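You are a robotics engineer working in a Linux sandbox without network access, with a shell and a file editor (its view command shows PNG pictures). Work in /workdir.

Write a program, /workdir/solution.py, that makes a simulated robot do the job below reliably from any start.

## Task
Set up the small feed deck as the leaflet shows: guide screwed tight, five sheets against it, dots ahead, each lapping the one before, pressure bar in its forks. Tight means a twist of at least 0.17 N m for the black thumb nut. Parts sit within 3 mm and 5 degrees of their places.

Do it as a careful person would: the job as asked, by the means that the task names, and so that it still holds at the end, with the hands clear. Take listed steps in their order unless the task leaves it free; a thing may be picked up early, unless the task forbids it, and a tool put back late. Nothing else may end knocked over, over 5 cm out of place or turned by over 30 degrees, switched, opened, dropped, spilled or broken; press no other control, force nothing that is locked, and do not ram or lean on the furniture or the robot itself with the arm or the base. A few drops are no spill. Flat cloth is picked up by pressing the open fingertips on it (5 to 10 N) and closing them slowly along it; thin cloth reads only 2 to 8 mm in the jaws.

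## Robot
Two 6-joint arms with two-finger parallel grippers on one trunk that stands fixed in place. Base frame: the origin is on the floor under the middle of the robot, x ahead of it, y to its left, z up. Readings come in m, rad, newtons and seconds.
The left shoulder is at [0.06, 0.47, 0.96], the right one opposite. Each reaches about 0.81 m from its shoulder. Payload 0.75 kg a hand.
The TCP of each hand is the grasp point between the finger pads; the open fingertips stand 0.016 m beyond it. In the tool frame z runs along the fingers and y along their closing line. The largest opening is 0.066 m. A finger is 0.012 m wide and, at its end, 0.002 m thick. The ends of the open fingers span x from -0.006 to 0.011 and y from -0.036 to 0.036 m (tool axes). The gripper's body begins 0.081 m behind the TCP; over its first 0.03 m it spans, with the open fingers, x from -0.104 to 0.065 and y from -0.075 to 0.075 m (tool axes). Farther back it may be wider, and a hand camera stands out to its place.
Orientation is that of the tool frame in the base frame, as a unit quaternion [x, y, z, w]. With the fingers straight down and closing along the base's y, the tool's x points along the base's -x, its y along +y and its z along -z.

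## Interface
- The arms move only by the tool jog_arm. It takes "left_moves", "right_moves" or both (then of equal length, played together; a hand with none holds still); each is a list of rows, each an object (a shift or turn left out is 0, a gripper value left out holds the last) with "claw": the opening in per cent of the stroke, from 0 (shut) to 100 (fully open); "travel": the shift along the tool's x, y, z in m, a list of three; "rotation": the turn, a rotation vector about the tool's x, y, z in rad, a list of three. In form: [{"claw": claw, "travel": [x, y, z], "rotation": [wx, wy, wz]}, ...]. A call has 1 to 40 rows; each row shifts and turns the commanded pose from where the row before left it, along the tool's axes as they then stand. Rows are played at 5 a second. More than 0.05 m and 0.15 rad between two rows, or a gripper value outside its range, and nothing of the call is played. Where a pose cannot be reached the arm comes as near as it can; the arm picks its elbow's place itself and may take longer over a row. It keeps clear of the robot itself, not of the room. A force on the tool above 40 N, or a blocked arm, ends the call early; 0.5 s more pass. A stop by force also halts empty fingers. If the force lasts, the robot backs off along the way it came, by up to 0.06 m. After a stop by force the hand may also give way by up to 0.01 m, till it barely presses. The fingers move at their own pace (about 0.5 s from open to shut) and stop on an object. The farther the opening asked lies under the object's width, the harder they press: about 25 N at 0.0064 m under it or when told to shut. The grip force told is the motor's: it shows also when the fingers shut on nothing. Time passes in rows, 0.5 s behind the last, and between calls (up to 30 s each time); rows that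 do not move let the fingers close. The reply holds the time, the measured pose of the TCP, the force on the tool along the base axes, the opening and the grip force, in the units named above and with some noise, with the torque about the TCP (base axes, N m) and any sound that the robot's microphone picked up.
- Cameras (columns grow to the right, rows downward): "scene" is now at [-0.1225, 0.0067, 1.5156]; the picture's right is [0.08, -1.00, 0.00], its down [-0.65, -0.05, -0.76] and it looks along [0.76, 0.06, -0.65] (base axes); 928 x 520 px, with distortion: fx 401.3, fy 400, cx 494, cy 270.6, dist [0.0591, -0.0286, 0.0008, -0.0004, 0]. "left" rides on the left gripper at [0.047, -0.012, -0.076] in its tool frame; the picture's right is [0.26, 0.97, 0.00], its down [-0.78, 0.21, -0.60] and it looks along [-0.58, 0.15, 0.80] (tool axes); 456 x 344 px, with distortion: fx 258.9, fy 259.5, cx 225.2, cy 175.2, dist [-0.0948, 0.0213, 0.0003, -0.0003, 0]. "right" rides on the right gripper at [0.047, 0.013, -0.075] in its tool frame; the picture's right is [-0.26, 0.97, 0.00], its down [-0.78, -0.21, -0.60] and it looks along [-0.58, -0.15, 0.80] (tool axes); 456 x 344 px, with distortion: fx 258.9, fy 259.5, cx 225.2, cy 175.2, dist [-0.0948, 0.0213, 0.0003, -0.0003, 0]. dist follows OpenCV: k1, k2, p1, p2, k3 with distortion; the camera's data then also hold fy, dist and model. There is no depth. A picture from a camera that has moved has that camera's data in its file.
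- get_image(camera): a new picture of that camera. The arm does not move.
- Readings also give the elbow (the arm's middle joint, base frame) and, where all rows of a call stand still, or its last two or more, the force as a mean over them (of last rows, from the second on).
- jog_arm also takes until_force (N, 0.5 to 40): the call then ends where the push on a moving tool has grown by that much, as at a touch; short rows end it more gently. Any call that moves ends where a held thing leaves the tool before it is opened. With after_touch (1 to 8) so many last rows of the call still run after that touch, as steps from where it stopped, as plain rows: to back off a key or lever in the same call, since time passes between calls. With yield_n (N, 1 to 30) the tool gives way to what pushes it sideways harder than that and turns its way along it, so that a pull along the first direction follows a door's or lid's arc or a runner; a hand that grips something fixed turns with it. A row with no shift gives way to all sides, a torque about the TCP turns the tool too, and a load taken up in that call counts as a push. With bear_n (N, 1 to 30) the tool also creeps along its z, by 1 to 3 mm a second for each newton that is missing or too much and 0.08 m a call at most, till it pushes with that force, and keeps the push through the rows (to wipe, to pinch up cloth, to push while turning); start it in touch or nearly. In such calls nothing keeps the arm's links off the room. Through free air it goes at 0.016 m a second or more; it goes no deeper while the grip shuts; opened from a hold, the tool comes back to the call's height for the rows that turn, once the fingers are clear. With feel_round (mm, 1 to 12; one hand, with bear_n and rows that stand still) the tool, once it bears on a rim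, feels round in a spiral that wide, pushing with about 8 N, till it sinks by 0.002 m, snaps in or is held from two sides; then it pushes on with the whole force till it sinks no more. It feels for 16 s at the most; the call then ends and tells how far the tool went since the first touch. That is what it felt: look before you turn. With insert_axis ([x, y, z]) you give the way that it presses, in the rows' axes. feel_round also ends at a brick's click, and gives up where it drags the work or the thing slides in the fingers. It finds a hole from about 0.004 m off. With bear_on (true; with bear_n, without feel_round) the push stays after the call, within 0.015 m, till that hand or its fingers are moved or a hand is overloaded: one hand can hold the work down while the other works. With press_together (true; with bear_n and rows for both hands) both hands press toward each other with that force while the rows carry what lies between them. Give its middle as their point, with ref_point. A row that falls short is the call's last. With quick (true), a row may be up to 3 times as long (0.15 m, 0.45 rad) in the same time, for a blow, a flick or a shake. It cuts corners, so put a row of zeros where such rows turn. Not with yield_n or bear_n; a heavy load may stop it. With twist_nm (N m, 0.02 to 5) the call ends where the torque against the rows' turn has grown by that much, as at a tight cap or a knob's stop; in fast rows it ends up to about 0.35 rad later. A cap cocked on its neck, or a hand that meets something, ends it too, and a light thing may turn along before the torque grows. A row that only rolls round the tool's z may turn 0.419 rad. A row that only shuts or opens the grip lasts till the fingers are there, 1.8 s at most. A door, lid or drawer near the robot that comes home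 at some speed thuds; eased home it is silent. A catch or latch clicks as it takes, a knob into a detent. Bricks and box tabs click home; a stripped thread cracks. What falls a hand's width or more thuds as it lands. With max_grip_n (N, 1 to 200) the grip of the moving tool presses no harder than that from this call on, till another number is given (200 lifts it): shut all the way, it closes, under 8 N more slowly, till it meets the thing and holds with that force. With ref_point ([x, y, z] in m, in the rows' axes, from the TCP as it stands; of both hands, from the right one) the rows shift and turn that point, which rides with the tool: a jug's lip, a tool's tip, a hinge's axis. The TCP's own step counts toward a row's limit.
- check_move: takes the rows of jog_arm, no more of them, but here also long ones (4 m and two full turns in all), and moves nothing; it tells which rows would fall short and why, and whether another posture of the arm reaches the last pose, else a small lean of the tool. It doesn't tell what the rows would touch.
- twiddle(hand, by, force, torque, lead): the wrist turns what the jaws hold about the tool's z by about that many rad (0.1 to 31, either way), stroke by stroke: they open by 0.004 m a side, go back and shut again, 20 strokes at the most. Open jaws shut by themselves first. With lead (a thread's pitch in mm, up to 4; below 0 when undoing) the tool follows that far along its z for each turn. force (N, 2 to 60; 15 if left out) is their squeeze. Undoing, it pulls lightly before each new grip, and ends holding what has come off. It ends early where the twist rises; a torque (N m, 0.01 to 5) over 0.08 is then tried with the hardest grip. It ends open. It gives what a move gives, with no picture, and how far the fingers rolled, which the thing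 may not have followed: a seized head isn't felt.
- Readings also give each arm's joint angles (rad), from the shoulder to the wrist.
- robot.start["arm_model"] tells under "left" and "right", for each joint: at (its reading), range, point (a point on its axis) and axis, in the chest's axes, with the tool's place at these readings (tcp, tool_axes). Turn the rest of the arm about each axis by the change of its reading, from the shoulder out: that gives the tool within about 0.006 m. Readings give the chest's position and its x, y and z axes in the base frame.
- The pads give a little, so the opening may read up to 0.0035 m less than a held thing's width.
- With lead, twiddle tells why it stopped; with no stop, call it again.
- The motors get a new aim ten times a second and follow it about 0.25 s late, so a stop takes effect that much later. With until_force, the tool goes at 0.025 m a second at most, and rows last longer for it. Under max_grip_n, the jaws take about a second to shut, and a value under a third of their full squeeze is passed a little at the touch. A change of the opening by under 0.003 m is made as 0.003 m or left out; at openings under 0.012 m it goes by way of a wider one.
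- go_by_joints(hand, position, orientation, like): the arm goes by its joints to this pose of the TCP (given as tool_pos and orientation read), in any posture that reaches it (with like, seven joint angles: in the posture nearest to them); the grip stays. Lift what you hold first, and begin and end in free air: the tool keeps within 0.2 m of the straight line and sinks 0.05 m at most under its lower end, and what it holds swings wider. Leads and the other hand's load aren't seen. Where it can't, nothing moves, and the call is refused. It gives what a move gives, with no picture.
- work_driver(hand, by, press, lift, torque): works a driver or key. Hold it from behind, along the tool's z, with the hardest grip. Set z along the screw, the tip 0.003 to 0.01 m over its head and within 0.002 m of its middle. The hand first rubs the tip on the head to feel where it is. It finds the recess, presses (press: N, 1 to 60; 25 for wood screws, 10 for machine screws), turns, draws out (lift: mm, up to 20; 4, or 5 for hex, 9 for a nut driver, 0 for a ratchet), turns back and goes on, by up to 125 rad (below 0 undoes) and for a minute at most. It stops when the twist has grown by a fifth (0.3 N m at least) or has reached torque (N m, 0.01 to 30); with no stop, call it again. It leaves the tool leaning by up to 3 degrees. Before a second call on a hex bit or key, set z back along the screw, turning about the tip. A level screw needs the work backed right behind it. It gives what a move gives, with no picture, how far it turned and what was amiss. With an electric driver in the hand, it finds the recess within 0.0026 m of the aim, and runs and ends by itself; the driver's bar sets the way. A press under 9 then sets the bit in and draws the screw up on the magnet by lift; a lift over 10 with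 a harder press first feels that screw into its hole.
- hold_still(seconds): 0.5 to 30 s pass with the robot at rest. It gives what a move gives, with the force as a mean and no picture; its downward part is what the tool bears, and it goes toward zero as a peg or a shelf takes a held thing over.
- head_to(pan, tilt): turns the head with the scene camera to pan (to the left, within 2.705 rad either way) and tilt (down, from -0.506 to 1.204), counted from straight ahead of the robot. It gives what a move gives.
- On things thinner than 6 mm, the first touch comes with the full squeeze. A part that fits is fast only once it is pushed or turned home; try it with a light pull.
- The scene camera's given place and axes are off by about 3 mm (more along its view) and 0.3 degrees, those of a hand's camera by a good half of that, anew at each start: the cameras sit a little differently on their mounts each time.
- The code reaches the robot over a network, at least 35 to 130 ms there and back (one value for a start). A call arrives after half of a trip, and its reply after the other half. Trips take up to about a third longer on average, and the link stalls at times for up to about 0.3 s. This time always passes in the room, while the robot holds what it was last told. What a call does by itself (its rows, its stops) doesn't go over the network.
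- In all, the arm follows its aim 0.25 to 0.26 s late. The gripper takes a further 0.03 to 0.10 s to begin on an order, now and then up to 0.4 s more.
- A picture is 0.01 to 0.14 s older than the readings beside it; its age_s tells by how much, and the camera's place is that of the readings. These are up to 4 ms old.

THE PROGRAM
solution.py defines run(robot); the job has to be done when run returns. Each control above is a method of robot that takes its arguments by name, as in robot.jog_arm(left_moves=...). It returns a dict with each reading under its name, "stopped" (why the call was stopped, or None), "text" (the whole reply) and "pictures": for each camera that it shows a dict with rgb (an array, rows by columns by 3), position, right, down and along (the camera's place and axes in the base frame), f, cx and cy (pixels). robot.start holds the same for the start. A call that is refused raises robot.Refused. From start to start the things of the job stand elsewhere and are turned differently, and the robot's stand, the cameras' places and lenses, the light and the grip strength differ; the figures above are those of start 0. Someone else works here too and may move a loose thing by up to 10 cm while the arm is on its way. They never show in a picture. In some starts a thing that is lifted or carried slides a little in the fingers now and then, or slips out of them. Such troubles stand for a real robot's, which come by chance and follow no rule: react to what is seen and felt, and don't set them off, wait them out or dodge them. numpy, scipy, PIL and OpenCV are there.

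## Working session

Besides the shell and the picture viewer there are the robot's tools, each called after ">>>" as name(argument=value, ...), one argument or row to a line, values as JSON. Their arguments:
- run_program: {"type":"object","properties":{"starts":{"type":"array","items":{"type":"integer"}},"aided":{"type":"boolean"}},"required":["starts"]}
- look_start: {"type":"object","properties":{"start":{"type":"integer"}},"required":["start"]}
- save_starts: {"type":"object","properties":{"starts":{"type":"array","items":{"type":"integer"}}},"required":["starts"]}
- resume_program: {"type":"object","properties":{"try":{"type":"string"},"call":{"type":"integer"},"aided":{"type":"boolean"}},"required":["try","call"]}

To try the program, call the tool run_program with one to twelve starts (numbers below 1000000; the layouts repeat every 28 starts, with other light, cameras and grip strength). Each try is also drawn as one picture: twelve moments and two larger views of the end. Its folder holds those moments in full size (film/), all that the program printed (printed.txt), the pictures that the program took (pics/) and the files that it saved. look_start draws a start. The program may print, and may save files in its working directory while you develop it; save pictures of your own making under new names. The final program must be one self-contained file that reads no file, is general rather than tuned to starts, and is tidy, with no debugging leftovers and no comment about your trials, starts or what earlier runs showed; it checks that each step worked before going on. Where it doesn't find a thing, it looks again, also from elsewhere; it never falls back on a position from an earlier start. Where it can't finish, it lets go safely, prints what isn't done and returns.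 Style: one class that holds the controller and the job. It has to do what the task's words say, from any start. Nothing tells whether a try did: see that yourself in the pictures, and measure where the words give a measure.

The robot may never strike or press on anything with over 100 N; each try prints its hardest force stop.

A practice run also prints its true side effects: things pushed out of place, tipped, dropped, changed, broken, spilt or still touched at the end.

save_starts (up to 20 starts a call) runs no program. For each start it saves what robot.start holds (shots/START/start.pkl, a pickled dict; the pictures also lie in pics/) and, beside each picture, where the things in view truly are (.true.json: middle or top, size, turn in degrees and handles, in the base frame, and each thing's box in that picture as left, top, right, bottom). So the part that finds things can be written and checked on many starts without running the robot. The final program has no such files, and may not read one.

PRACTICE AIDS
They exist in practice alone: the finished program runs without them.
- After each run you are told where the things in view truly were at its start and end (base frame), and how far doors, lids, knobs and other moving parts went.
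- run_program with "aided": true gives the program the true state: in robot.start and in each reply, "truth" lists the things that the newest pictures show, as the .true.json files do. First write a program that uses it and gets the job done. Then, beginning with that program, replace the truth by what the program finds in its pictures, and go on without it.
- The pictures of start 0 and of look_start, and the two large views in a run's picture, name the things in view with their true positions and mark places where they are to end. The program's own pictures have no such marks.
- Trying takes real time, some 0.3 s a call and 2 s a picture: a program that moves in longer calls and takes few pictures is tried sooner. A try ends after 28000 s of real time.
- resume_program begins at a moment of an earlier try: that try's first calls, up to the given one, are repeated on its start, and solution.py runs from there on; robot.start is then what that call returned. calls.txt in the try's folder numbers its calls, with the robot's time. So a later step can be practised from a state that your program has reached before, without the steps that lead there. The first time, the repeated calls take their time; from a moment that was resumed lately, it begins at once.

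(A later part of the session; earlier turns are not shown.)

```bash
cd /workdir && ls && wc -l core.py shapes.py arm.py kinds.py job1.py job2.py job3.py main.py devlib.py full.py && cat build.sh && cat full.py
```

```text
a1.py
a2.py
arm.py
base.py
build.sh
core.py
dbg.py
devlib.py
e1.py
e10.py
e11.py
e12.py
e13.py
e14.py
e15.py
e16.py
e17.py
e18.py
e19.py
e2.py
e3.py
e4.py
e5.py
e6.py
e7.py
e8.py
e9.py
ed.py
fs.py
full.py
g1.py
g2.py
hs.py
job1.py
job2.py
job3.py
kinds.py
lg.py
main.py
n1.py
nt.py
old
p1.py
p2.py
p3.py
p4.py
pics
runs
sb.py
sh.py
shapes.py
shots
show.py
solution.py
start0
sv.py
t1.py
top.py
truth.py
v
vision.py
zoom.py
   446 core.py
    63 shapes.py
   129 arm.py
    80 kinds.py
   373 job1.py
   367 job2.py
   272 job3.py
     4 main.py
   152 devlib.py
   142 full.py
  2028 total
#!/bin/sh
# usage: build.sh exp.py  (dev build)   |   build.sh (final build)
cd /workdir
cat core.py shapes.py arm.py kinds.py job[0-9].py > vision.py
if [ -n "$1" ]; then cat vision.py devlib.py "$@" > solution.py; else cat vision.py main.py > solution.py; fi
python3 -c "import ast;ast.parse(open('solution.py').read())" && wc -l solution.py


RESUME = None
DROPS = dict(guide=0.4, nut=0.4, sheet=0.25, bar=0.5, max=5, each=2)
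UPTO = 99
STATE['verbose'] = True
STATE['loud'] = False


def report(job):
    for p in job.parts:
        if not p.lost and job.deck is not None:
            print('   %s %s %s' % (p.kind.name, p.task, ondeck(job, p.pose)))


def traced(cls, names):
    def wrap(name):
        f = getattr(cls, name)

        def g(self, *a, **k):
            c0 = STATE['calls']
            try:
                r = f(self, *a, **k)
            except Exception as e:
                print('  [%d-%d] %s raised %s' % (c0, STATE['calls'], name, e))
                raise
            extra = ''
            arm = next((x for x in a if isinstance(x, SimpleNamespace) and hasattr(x, 'side')), None)
            if name == 'settle':
                extra = '%s %s' % (r, gmm(a[1], arm.tool))
            elif name in ('plan',):
                extra = 'inf' if r.cost == np.inf else '%s cost %.1f staged %s grip %s end %s' % (r.arm.name, r.cost, r.staged, mm(r.grip), ondeck(self, r.end))
            elif name == 'plan_strokes':
                extra = 'inf' if r.cost == np.inf else '%s pitch %.0f from %.0f to %.0f' % (r.arm.name, np.degrees(np.arccos(-r.grip[2, 2])), np.degrees(r.first), np.degrees(r.last))
            elif name == 'stroke':
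                p = a[1]
                last = self.robot.last
                extra = 'turns %.2f %s %s w %.1f miss %s F %s T %s' % (a[0].turns, r, [t['yaw'] for t in truth_of(self, 'nut', a[0].pose[:3, 3])[:1]], 1000 * p.arm.width, 1000 * ((p.arm.tool @ inverse(p.grip))[:3, 3] - a[0].pose[:3, 3]), last[p.arm.name + '_wrist_force'], last[p.arm.name + '_wrist_torque'])
            elif name in ('check_hold', 'lower'):
                last = self.robot.last
                extra = str(r) + ' held %s w %.1f F %s' % (ondeck(self, arm.held.pose), 1000 * arm.width, last[arm.name + '_wrist_force'])
            elif name in ('recognise', 'lies_at', 'search', 'push_sheet') and a[0].pose is not None:
                extra = '%s %s %s' % (r, a[0].kind.name, ondeck(self, a[0].pose))
                if self.robot.truth:
                    e = held_error(self, None, a[0])
                    extra += ' err %s' % (e if e is None else e.round(1))
            elif name in ('droop', 'locate_hand'):
                extra = str(r)
            print('  [%d-%d] %s %s' % (c0, STATE['calls'], name, extra))
            return r
        setattr(cls, name, g)
    for name in names:
        wrap(name)


traced(FeedDeckJob, 'put_aside settle plan plan_strokes stroke check_hold lower recognise lies_at pick let_go search free_hands travel push_sheet'.split())


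CENTRE = dict(guide=(0, 0, 10.5), nut=(0, 0, 7), sheet=(0, 0, 1.3), bar=(0, 0, 0))
_play = FeedDeckJob.play


def held_error(job, arm, part):
    c = carry(part.pose, np.array(CENTRE[part.kind.name]) * MM)
    T = truth_of(job, part.kind.name, c)
    d = [t for t in (job.robot.truth or []) if t['name'] == 'small feed deck']
    if d:
        STATE['deck_off'] = np.array(d[0]['centre']) - carry(job.deck, [0, 0, 0.038])
    if not T or np.linalg.norm(T[0]['centre'] - c) > 0.2:
        return None
    return np.r_[(T[0]['centre'] - c - STATE.get('deck_off', 0)) * 1000, T[0]['tilt'], np.degrees(np.arccos(min(part.pose[2, 2], 1))), T[0]['yaw'], np.degrees(yaw_of(part.pose))]


def play(self, arm, aims, **options):
    part = arm.held
    try:
        return _play(self, arm, aims, **options)
    finally:
        if part and self.robot.truth:
            e = held_error(self, arm, part)
            if e is not None:
                print('         held %d %s err %s w %.1f z %.0f' % (STATE['calls'], part.kind.name, e.round(1), 1000 * arm.width, ondeck(self, part.pose)[2]))


FeedDeckJob.play = play


_steer = FeedDeckJob.steer


def steer(self, arm, path, **options):
    lead = arm.lead
    r = _steer(self, arm, path, **options)
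    J = [j for j in path if not np.isscalar(j)]
    if J:
        now = joints_for(arm.side, arm.read)
        f = lambda v: str((1000 * v).round().astype(int).tolist()).replace(' ', '')
        print('         steer %d want %s miss %s lead %s way %s reach %.0f' % (STATE['calls'], f(J[-1] - r[1]), f(now - J[-1]), f(lead), f(r[2] / 1000), 1000 * np.linalg.norm(wrist_of(arm.side, arm.aim))))
    return r


FeedDeckJob.steer = steer


def verdict(job):
    job.overview()
    T = job.robot.truth
    if not T:
        return
    d = [t for t in T if t['name'] == 'small feed deck'][0]
    D = frame([d['centre'][0], d['centre'][1], 0.736], about('z', yaw_of(job.deck)))
    out = []
    for name, places in (('guide', [(2.0, 78.5, 46)]), ('nut', [(47.4, 90, 46), (-77.6, 90, 46)]), ('bar', [(107.3, 0, 66.5)]),
                         ('sheet', [(100 - 45 * k, -30, 44 if k else 42) for k in range(5)])):
        P = [carry(inverse(D), t['centre']) * 1000 for t in T if name in t['name']]
        for place in places:
            if P:
                e = min((p - place for p in P), key=np.linalg.norm)
                out.append('%s%s' % (name[0], '.' if np.hypot(*e[:2]) < 1.5 and abs(e[2]) < 1.2 else str(e.round().astype(int).tolist()).replace(' ', '')))
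            else:
                out.append(name[0] + '?')
    print(' '.join(out), loud=True)


def dev_run(robot):
    job, first = FeedDeckJob(robot) if not RESUME else restore(FeedDeckJob, robot, RESUME[0]), RESUME[1] if RESUME else 0
    STATE['job'] = job
    steps = job.steps()
    done = []
    for i, step in list(enumerate(steps))[first:UPTO]:
        print('#### step %d %s' % (i, step[0]))
        if not job.attempt(*step[1:]):
            break
        done.append(i)
        if i == 0:
            print('deck', mm(job.deck))
            report(job)
        checkpoint(job, str(i + 1))
    job.attempt(job.withdraw)
    report(job)
    print('done', done[-1:], ''.join(STATE.get('drops', [])), loud=True)
    verdict(job)
```

```bash
cd /workdir && cat core.py
```

```text
from types import SimpleNamespace

import cv2
import numpy as np
from scipy.optimize import linprog
from scipy.spatial.transform import Rotation

MM = 0.001
UP = np.array([0.0, 0.0, 1.0])


# ---------------------------------------------------------------- poses (4 x 4 matrices)

def turn(vector):
    return Rotation.from_rotvec(vector).as_matrix()


def turn_of(matrix):
    return Rotation.from_matrix(matrix[:3, :3]).as_rotvec()


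def about(axis, angle):
    c, s = np.cos(angle), np.sin(angle)
    return np.array({'x': [[1, 0, 0], [0, c, -s], [0, s, c]], 'y': [[c, 0, s], [0, 1, 0], [-s, 0, c]],
                     'z': [[c, -s, 0], [s, c, 0], [0, 0, 1]]}[axis], float)


def frame(position=(0, 0, 0), axes=np.eye(3)):
    pose = np.eye(4)
    pose[:3, :3], pose[:3, 3] = axes, position
    return pose


def inverse(pose):
    return frame(-pose[:3, :3].T @ pose[:3, 3], pose[:3, :3].T)


def carry(pose, points):
    return np.asarray(points) @ pose[:3, :3].T + pose[:3, 3]


def shifted(pose, shift):
    return frame(shift) @ pose


def nudged(pose, step, pivot):
    """The pose shifted by step[:3] and turned by step[3:] about a point, all in the outer axes."""
    axes = turn(step[3:])
    return frame(pivot + step[:3] - axes @ pivot, axes) @ pose


def moves_about(pivot, shifts, turns):
    moves = np.tile(np.eye(4), (len(shifts), 1, 1))
    moves[:, :3, :3] = turn(turns)
    moves[:, :3, 3] = pivot + shifts - moves[:, :3, :3] @ pivot
    return moves


def gap(pose, target):
    """Shift and turn, in the outer axes, that take a pose to a target."""
    return np.r_[target[:3, 3] - pose[:3, 3], turn_of(target[:3, :3] @ pose[:3, :3].T)]


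def yaw_of(pose):
    return np.arctan2(pose[1, 0], pose[0, 0])


def is_level(pose):
    return pose[2, 2] > 0.99


def unit(vectors):
    return vectors / np.maximum(np.linalg.norm(vectors, axis=-1, keepdims=True), 1e-12)


def without_roll(pose):
    """The pose, turned about its own x till its y is level."""
    across = unit(np.cross(UP, pose[:3, 0]))
    return frame(pose[:3, 3], np.c_[pose[:3, 0], across, np.cross(pose[:3, 0], across)])


# ---------------------------------------------------------------- shapes and their edges

def box(x, y, z, stuff):
    low, high = np.sort(np.array([x, y, z], float)).T * MM
    return SimpleNamespace(low=low, high=high, axis=None, stuff=stuff)


def rod(axis, middle, radius, span, stuff):
    """A cylinder along one of the axes; middle holds its other two coordinates."""
    limits = [(m - radius, m + radius) for m in middle]
    limits.insert(axis, span)
    solid = box(*limits, stuff)
    solid.axis = axis
    return solid


def edges_of(solid, eye, spacing):
    """Points along the edges and the outline of a solid, with their directions."""
    points, tangents = [], []
    size, middle = solid.high - solid.low, (solid.high + solid.low) / 2

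    def line(start, axis):
        count = int(size[axis] / spacing + 0.37) + 1
        along = np.eye(3)[axis]
        points.append(start + np.outer(((np.arange(count) + 0.5) / count - 0.5) * size[axis], along))
        tangents.append(np.tile(along, (count, 1)))

    if solid.axis is None:
        for axis in range(3):
            for signs in ((1, 1), (1, -1), (-1, 1), (-1, -1)):
                line(middle + np.insert(signs, axis, 0) * size / 2, axis)
    else:
        u, v, w = np.roll(np.eye(3), -solid.axis - 1, 0)
        radius = size @ u / 2
        count = int(9 * radius / spacing + 0.37) + 8
        angles = np.arange(count)[:, None] * 2 * np.pi / count
        for side in (-0.5, 0.5):
            points.append(middle + side * size * w + radius * (np.cos(angles) * u + np.sin(angles) * v))
            tangents.append(np.cos(angles) * v - np.sin(angles) * u)
        a, b = (eye - middle) @ u, (eye - middle) @ v
        for side in (-1, 1):
            angle = np.arctan2(b, a) + side * np.arccos(min(1.0, radius / max(np.hypot(a, b), 1e-9)))
            line(middle + radius * (np.cos(angle) * u + np.sin(angle) * v), solid.axis)
    return np.vstack(points), np.vstack(tangents)


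def outline_of(solids, spacing):
    return np.vstack([edges_of(solid, UP, spacing)[0] for solid in solids])


def underside_of(solids):
    """Points on the faces of a part that look down, a little in from its ends and sides."""
    halves = np.abs(outline_of(solids, 1.0)[:, :2]).max(0) - 2.5 * MM
    grid = np.stack(np.meshgrid(*[np.linspace(-half, half, 2 * int(half / (4 * MM)) + 3) for half in halves], [0.0]), -1)
    eye = -20 * UP
    rays = unit(grid.reshape(-1, 3) - eye)
    depth = cast([(solids, np.eye(4))], eye, rays)[0]
    return eye + depth[depth < np.inf, None] * rays[depth < np.inf]


def cast(bodies, eye, rays):
    """For each ray the nearest hit: distance, number of the solid, and how much its face looks up."""
    nearest = np.full(len(rays), np.inf)
    which, rise = np.full(len(rays), -1), np.zeros(len(rays))
    number = 0
    for solids, pose in bodies:
        origin, local = carry(inverse(pose), eye), rays @ pose[:3, :3]
        local = np.where(np.abs(local) < 1e-9, 1e-9, local)
        for solid in solids:
            first, second = (solid.low - origin) / local, (solid.high - origin) / local
            enter, leave = np.minimum(first, second), np.maximum(first, second)
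            hit = np.flatnonzero((enter.max(1) < np.minimum(leave.min(1), nearest)) & (leave.min(1) > 0))
            enter, leave, ray = enter[hit], leave[hit], local[hit]
            if solid.axis is None:
                near, far = enter.max(1), leave.min(1)
                normal = -np.sign(ray) * (enter == near[:, None])
            else:
                across = 1 - np.eye(3)[solid.axis]
                offset, flat = (origin - (solid.low + solid.high) / 2) * across, ray * across
                radius = ((solid.high - solid.low) * across).max() / 2
                a, b = (flat ** 2).sum(1), flat @ offset
                root = np.sqrt(np.maximum(b * b - a * (offset @ offset - radius ** 2), 0))
                mantle = (-b - root) / a
                near, far = np.maximum(mantle, enter[:, solid.axis]), np.minimum((root - b) / a, leave[:, solid.axis])
                normal = np.where((near == mantle)[:, None], (offset + near[:, None] * flat) / radius,
                                  -np.sign(ray) * (1 - across))
            real = (near < far) & (near < nearest[hit]) & (near > 0)
            hit = hit[real]
            nearest[hit], which[hit], rise[hit] = near[real], number, normal[real] @ pose[2, :3]
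            number += 1
    return nearest, which, rise


def screened(bodies, eye, points):
    """Which points some bodies hide from an eye."""
    return cast(bodies, eye, unit(points - eye))[0] < np.linalg.norm(points - eye, axis=1)


def tops_under(bodies, points):
    """How high the topmost of some bodies reaches at each of these places."""
    eye = points.mean(0) + 20 * UP
    rays = unit(points - eye)
    return eye[2] + cast(bodies, eye, rays)[0] * rays[:, 2]


def distances(bodies, points):
    """How far each point lies outside the nearest of the bodies; below 0 inside."""
    nearest = np.full(len(points), np.inf)
    for solids, pose in bodies:
        low, high = np.array([s.low for s in solids]), np.array([s.high for s in solids])
        offsets = np.abs(carry(inverse(pose), points)[:, None] - (low + high) / 2)
        across = np.array([np.zeros(3) if s.axis is None else 1 - np.eye(3)[s.axis] for s in solids])
        beyond = np.where(across > 0, np.linalg.norm(offsets * across, axis=-1, keepdims=True), offsets) - (high - low) / 2
        outside = np.sqrt((np.maximum(beyond, 0) ** 2 * (1 - across / 2)).sum(-1))
        nearest = np.minimum(nearest, (outside + np.minimum(beyond.max(-1), 0)).min(1))
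    return nearest


# ---------------------------------------------------------------- pictures

# Two convex pieces that cover a finger: x, distance outward from the pad, z (tool axes, mm).
FINGER = ([(7, 0, 17), (-5, 0, 17), (7, 2, 17), (-5, 2, 17), (27, 0, -47), (25, 19, -45), (-17, 0, -66), (-17, 20, -66)],
          [(25, 2, -43), (25, 27, -43), (30, 2, -50), (30, 27, -50), (24, 2, -62), (24, 27, -62), (-15, 2, -66),
           (-15, 27, -66)])


def make_view(picture, pose=None):
    """A picture with its lens and the camera's pose (x to the right, y down, z ahead)."""
    if pose is None:
        axes = np.array([picture['right'], picture['down'], picture['along']]).T
        pose = frame(picture['position'], Rotation.from_matrix(axes).as_matrix())
    rgb = np.asarray(picture['rgb'], np.float32)
    return SimpleNamespace(rgb=rgb, smooth=cv2.GaussianBlur(rgb, (0, 0), 0.6), pose=pose, hidden=[], blurred={},
                           focal=np.array([picture['f'], picture.get('fy', picture['f'])]),
                           centre=np.array([picture['cx'], picture['cy']]),
                           dist=np.asarray(picture.get('dist', np.zeros(5)), float))


def hide_fingers(view, mount, opening):
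    """Marks the part of a hand camera's picture that the fingers take up."""
    for piece in FINGER:
        for side in (-1, 1):
            corners = np.array(piece) * MM
            corners[:, 1] = side * (corners[:, 1] + opening / 2)
            local = carry(inverse(mount), corners)
            hull = cv2.convexHull(np.float32(local[:, :2] / np.maximum(local[:, 2:], 0.003)))[:, 0]
            sides = unit(np.roll(hull, -1, 0) - hull)
            outward = np.c_[sides[:, 1], -sides[:, 0]]
            view.hidden.append((outward, (outward * hull).sum(1)))


def lens(view, flat):
    """Pixels of points on the camera's plane z = 1."""
    k1, k2, p1, p2, k3 = view.dist
    x, y = flat[..., 0], flat[..., 1]
    r2 = np.minimum(x * x + y * y, 3.0)
    gain = 1 + r2 * (k1 + r2 * (k2 + r2 * k3))
    bent = np.stack([x * gain + 2 * p1 * x * y + p2 * (r2 + 2 * x * x),
                     y * gain + p1 * (r2 + 2 * y * y) + 2 * p2 * x * y], -1)
    return bent * view.focal + view.centre


def flatten(view, points):
    local = carry(inverse(view.pose), points)
    return local[..., :2] / np.maximum(local[..., 2:], 1e-4)


def project(view, points):
    return lens(view, flatten(view, points))


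def in_sight(view, points, margin=4):
    """Which points lie in the picture and beside the fingers; all in front, where hidden is None."""
    flat = flatten(view, points)
    if view.hidden is None:
        return (flat ** 2).sum(-1) < 2.6
    pixels = lens(view, flat)
    seen = (np.all((pixels > margin) & (pixels < np.array(view.rgb.shape[1::-1]) - 1 - margin), -1)
            & ((flat ** 2).sum(-1) < 2.6))
    for outward, limits in view.hidden:
        seen &= (flat @ outward.T - limits).max(-1) > (margin + 2) / view.focal[0]
    return seen


def covered(view):
    """The pixels that the fingers take up."""
    rows, columns = view.rgb.shape[:2]
    bent = (np.stack(np.meshgrid(np.arange(0, columns, 4), np.arange(0, rows, 4)), -1) + 1.5 - view.centre) / view.focal
    flat = bent / (1 + view.dist[0] * (bent ** 2).sum(-1, keepdims=True))
    mask = np.zeros(flat.shape[:2], bool)
    for outward, limits in view.hidden:
        mask |= (flat @ outward.T - limits).max(-1) < 4 / view.focal[0]
    return cv2.resize(np.uint8(mask), (columns, rows), interpolation=cv2.INTER_NEAREST) > 0


def sample(image, pixels):
    spots = np.float32(pixels).reshape(len(pixels), -1, 2)
    values = cv2.remap(image, spots[..., 0], spots[..., 1], cv2.INTER_LINEAR, borderMode=cv2.BORDER_REPLICATE)
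    return values.reshape(pixels.shape[:-1] + image.shape[2:])


def expected_edges(view, fitted, others, spacing):
    """The edges of some bodies that should show in a view, with the colours on their two sides."""
    eye, bodies = view.pose[:3, 3], fitted + others
    parts, number = [], 0
    for solids, pose in fitted:
        local_eye = carry(inverse(pose), eye)
        for solid in solids:
            points, tangents = edges_of(solid, local_eye, spacing)
            parts.append((carry(pose, points), tangents @ pose[:3, :3].T, np.full(len(points), number)))
            number += 1
    points, tangents, owner = (np.concatenate(column) for column in zip(*parts))
    keep = in_sight(view, points)
    points, tangents, owner = points[keep], tangents[keep], owner[keep]
    rays, distance = unit(points - eye), np.linalg.norm(points - eye, axis=1)
    across = unit(np.cross(tangents, rays))
    depth, which, rise = (a.reshape(2, -1) for a in cast(
        bodies, eye, np.vstack([rays + across * 0.9 / view.focal[0], rays - across * 0.9 / view.focal[0]])))
    stuffs = np.array([s.stuff for solids, _ in bodies for s in solids] + ['any'])
    shade = np.where(stuffs[which] == 'alu', 0.9, 0.62 + 0.38 * np.clip(rise, 0, 1))
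    colours = np.array([COLOURS[stuff] for stuff in stuffs], float)[which] * shade[..., None]
    slack = 8 * distance / view.focal[0]
    keep = (np.any((which == owner) & (np.abs(depth - distance) < slack), 0) & np.all(depth > distance - slack, 0)
            & (np.linalg.norm(np.log(colours[0] / colours[1]), axis=1) > 0.4)
            & (np.linalg.norm(np.cross(tangents, rays), axis=1) > 0.25))
    points, tangents, across = points[keep], tangents[keep], across[keep]
    pixels = project(view, points)
    along = unit(project(view, points + 1e-4 * tangents) - pixels)
    normals = np.c_[-along[:, 1], along[:, 0]]
    normals *= np.sign(((project(view, points + 1e-4 * across) - pixels) * normals).sum(1))[:, None]
    return SimpleNamespace(points=points, tangents=tangents, across=across, pixels=pixels, normals=normals,
                           outer=colours[0][keep], inner=colours[1][keep])


def likeness(ratio, wanted):
    """How well a step in log colour fits the expected one, from 0 to 1."""
    size, wanted_size = np.linalg.norm(ratio, axis=-1), np.linalg.norm(wanted, axis=-1)
    cosine = (ratio * wanted).sum(-1) / np.maximum(size * wanted_size, 1e-6)
    share = size / wanted_size
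    return np.clip((cosine - 0.6) / 0.3, 0, 1) * np.clip(np.minimum(2.2 * share - 0.2, 4.5 - share), 0, 1)


def find_edges(view, edges, reach):
    """How far along its normal each expected edge lies in the picture, and how sure that is."""
    steps = np.arange(-reach - 2, reach + 2.1, 0.5)
    along = np.c_[-edges.normals[:, 1], edges.normals[:, 0]]
    lines = edges.pixels[:, None] + steps[:, None] * edges.normals[:, None]
    profile = sum(sample(view.smooth, lines + side * along[:, None]) for side in (-0.8, 0, 0.8)) / 3
    wanted = np.log((edges.outer + 8) / (edges.inner + 8))[:, None]
    fit = likeness(np.log((profile[:, 6:] + 8) / (profile[:, :-6] + 8)), wanted)[:, 1:-1]
    slope = np.einsum('nkc,nc->nk', profile[:, 4:-2] - profile[:, 2:-4], unit(edges.outer - edges.inner))
    before, here, after = slope[:, :-2], slope[:, 1:-1], slope[:, 2:]
    steps = steps[4:-4]
    score = fit * ((here >= before) & (here > after) & (here > 1.5))
    strength = here * score
    score = score * np.sqrt(np.maximum(strength, 0) / np.maximum(strength.max(1, keepdims=True), 1e-6))
    best = np.argmax(score * (1 - 0.5 * (steps / reach) ** 2), 1)
    pick = np.arange(len(best)), best
    shift = 0.25 * (before[pick] - after[pick]) / np.minimum(before[pick] - 2 * here[pick] + after[pick], -1e-6)
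    return steps[best] + np.clip(shift, -0.25, 0.25), score[pick]


def edge_slopes(view, edges, pivot):
    """How each edge moves along its normal when its body is shifted, or turned about a point."""
    pull = np.stack([((project(view, edges.points + 1e-5 * axis) - edges.pixels) * edges.normals).sum(1) / 1e-5
                     for axis in np.eye(3)], 1)
    return np.c_[pull, np.cross(edges.points - pivot, pull)]


def edge_votes(view, edges, moves, width):
    """For each of many moves (4 x 4) of the expected edges, how well the picture agrees, from 0 to 1."""
    few = np.linspace(0, len(edges.points) - 1, min(200, len(edges.points))).astype(int)
    if width not in view.blurred:
        view.blurred[width] = np.log(cv2.GaussianBlur(view.rgb, (0, 0), 0.45 * width) + 8), np.float32(~covered(view))
    image, free = view.blurred[width]
    wanted = 0.8 * np.log((edges.outer[few] + 8) / (edges.inner[few] + 8))
    span = edges.across[few] * np.linalg.norm(edges.points[few] - view.pose[:3, 3], axis=1)[:, None] * width / view.focal[0]
    points = np.float32(np.vstack([edges.points[few] + span, edges.points[few] - span]))
    rows, columns = view.rgb.shape[:2]
    votes = []
    for chunk in np.array_split(np.float32(inverse(view.pose) @ moves), 1 + len(moves) // 1000):
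        local = points @ chunk[:, :3, :3].transpose(0, 2, 1) + chunk[:, None, :3, 3]
        pixels = lens(view, local[..., :2] / np.maximum(local[..., 2:], 0.01))
        outer, inner = np.split(sample(image, pixels), 2, 1)
        seen = sample(free, pixels) * np.all((pixels > 0) & (pixels < (columns - 1, rows - 1)), -1)
        seen = np.minimum(*np.split(seen, 2, 1))
        agreement = np.clip(1 - np.linalg.norm(outer - inner - wanted, axis=-1) / np.linalg.norm(wanted, axis=1), 0, 1)
        votes.append((agreement * seen).sum(1) / np.maximum(seen.sum(1), 0.7 * len(few)))
    return np.concatenate(votes)


def fit_edges(view, fitted, others, pivot, spread, reaches=(6, 4, 2.5, 2), spacing=3 * MM, step=None, along=False):
    """The shift and turn about a point that lay the edges of some bodies onto those in the picture.

    spread is the covariance of that step before the picture is taken into account. With along,
    the other bodies move too, as when it is the camera whose pose is in doubt.
    """
    step = np.zeros(6) if step is None else step.copy()
    stiffness = np.linalg.inv(spread)
    for reach in reaches:
        moved, rest = ([(solids, nudged(pose, step, pivot)) for solids, pose in group] for group in (fitted, others))
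        edges = expected_edges(view, moved, rest if along else others, spacing)
        if len(edges.points) < 8:
            return SimpleNamespace(step=step, spread=spread, share=0.0, count=0, good=[])
        offsets, sureness = find_edges(view, edges, reach)
        slopes = edge_slopes(view, edges, pivot + step[:3])
        change = np.zeros(6)
        for scale in reach * np.array([1.2, 0.9, 0.7, 0.6, 0.5]):
            misses = offsets - slopes @ change
            weights = sureness / (1 + (misses / (0.6 * scale)) ** 2) ** 2
            weights = weights / (0.5 ** 2 * max(1.0, weights.sum() / 40))
            firmness = slopes.T @ (slopes * weights[:, None]) + stiffness
            change = np.linalg.solve(firmness, slopes.T @ (weights * offsets) - stiffness @ step)
        step = np.r_[step[:3] + change[:3], turn_of(turn(change[3:]) @ turn(step[3:]))]
    good = (sureness > 0.25) & (np.abs(offsets - slopes @ change) < 1.2)
    return SimpleNamespace(step=step, spread=np.linalg.inv(firmness), share=good.mean(), count=int(good.sum()), good=good,
                           edges=edges)


def search_aim(view, fitted, others, angle):
    """The turn about the camera, up to this angle, that lays some bodies roughly onto the picture."""
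    edges = expected_edges(view, fitted, others, 6 * MM)
    if len(edges.points) < 8:
        return np.zeros(3)
    sweeps = [np.arange(-int(angle / pace), int(angle / pace) + 1) * pace for pace in (0.012, 0.012, 0.03)]
    turns = np.stack(np.meshgrid(*sweeps), -1).reshape(-1, 3) @ view.pose[:3, :3].T
    turns = turns[np.linalg.norm(turns, axis=1) < 1.15 * angle]
    votes = edge_votes(view, edges, moves_about(view.pose[:3, 3], np.zeros_like(turns), turns), 3.0)
    return turns[np.argmax(votes * (1 - 0.1 * (turns ** 2).sum(1) / angle ** 2))]


def is_near(view, pose):
    return np.linalg.norm(pose[:3, 3] - view.pose[:3, 3]) < 0.5


def search_level(view, solids, pose, ground, span, yaws, taken=(), width=None):
    """The better poses, each with its vote, of a thing that may have been shifted level by up to span, and turned.

    Its middle lies neither on nor behind any of the bodies in taken.
    """
    origin, width = pose[:3, 3], width or (3.0 if is_near(view, pose) else 1.5)
    pace = 1.1 * width * np.linalg.norm(origin - view.pose[:3, 3]) / view.focal[0]
    sweeps = [np.arange(-int(extent / pace), int(extent / pace) + 1) * pace for extent in span]
    shifts = np.stack(np.meshgrid(*sweeps, [0.0]), -1).reshape(-1, 3)
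    middles = origin + shifts
    shifts = shifts[(distances(taken, middles) > 6 * MM) & (np.abs(flatten(view, middles)) < 1.3).all(1)
                    & ~screened(taken, view.pose[:3, 3], middles + 0.01 * UP)]
    bare = SimpleNamespace(**{**vars(view), 'hidden': None})
    found = []
    for yaw in yaws if len(shifts) else ():
        turned = nudged(pose, np.r_[0, 0, 0, 0, 0, yaw], origin)
        edges = expected_edges(bare, [(solids, turned)], ground, 4 * MM)
        if len(edges.points) >= 8:
            votes = edge_votes(view, edges, moves_about(origin, shifts, np.zeros_like(shifts)), width)
            found += [(votes[i], shifted(turned, shifts[i])) for i in np.argsort(-votes)[:1 + len(votes) // 50]]
    return found


def likeliest(found, count):
    """Of some poses with their votes, the best that lie apart."""
    picked = []
    for _, pose in sorted(found, key=lambda pair: -pair[0]):
        if len(picked) < count and all(np.linalg.norm(pose[:3, 3] - other[:3, 3]) > 0.022 for other in picked):
            picked.append(pose)
    return picked
```

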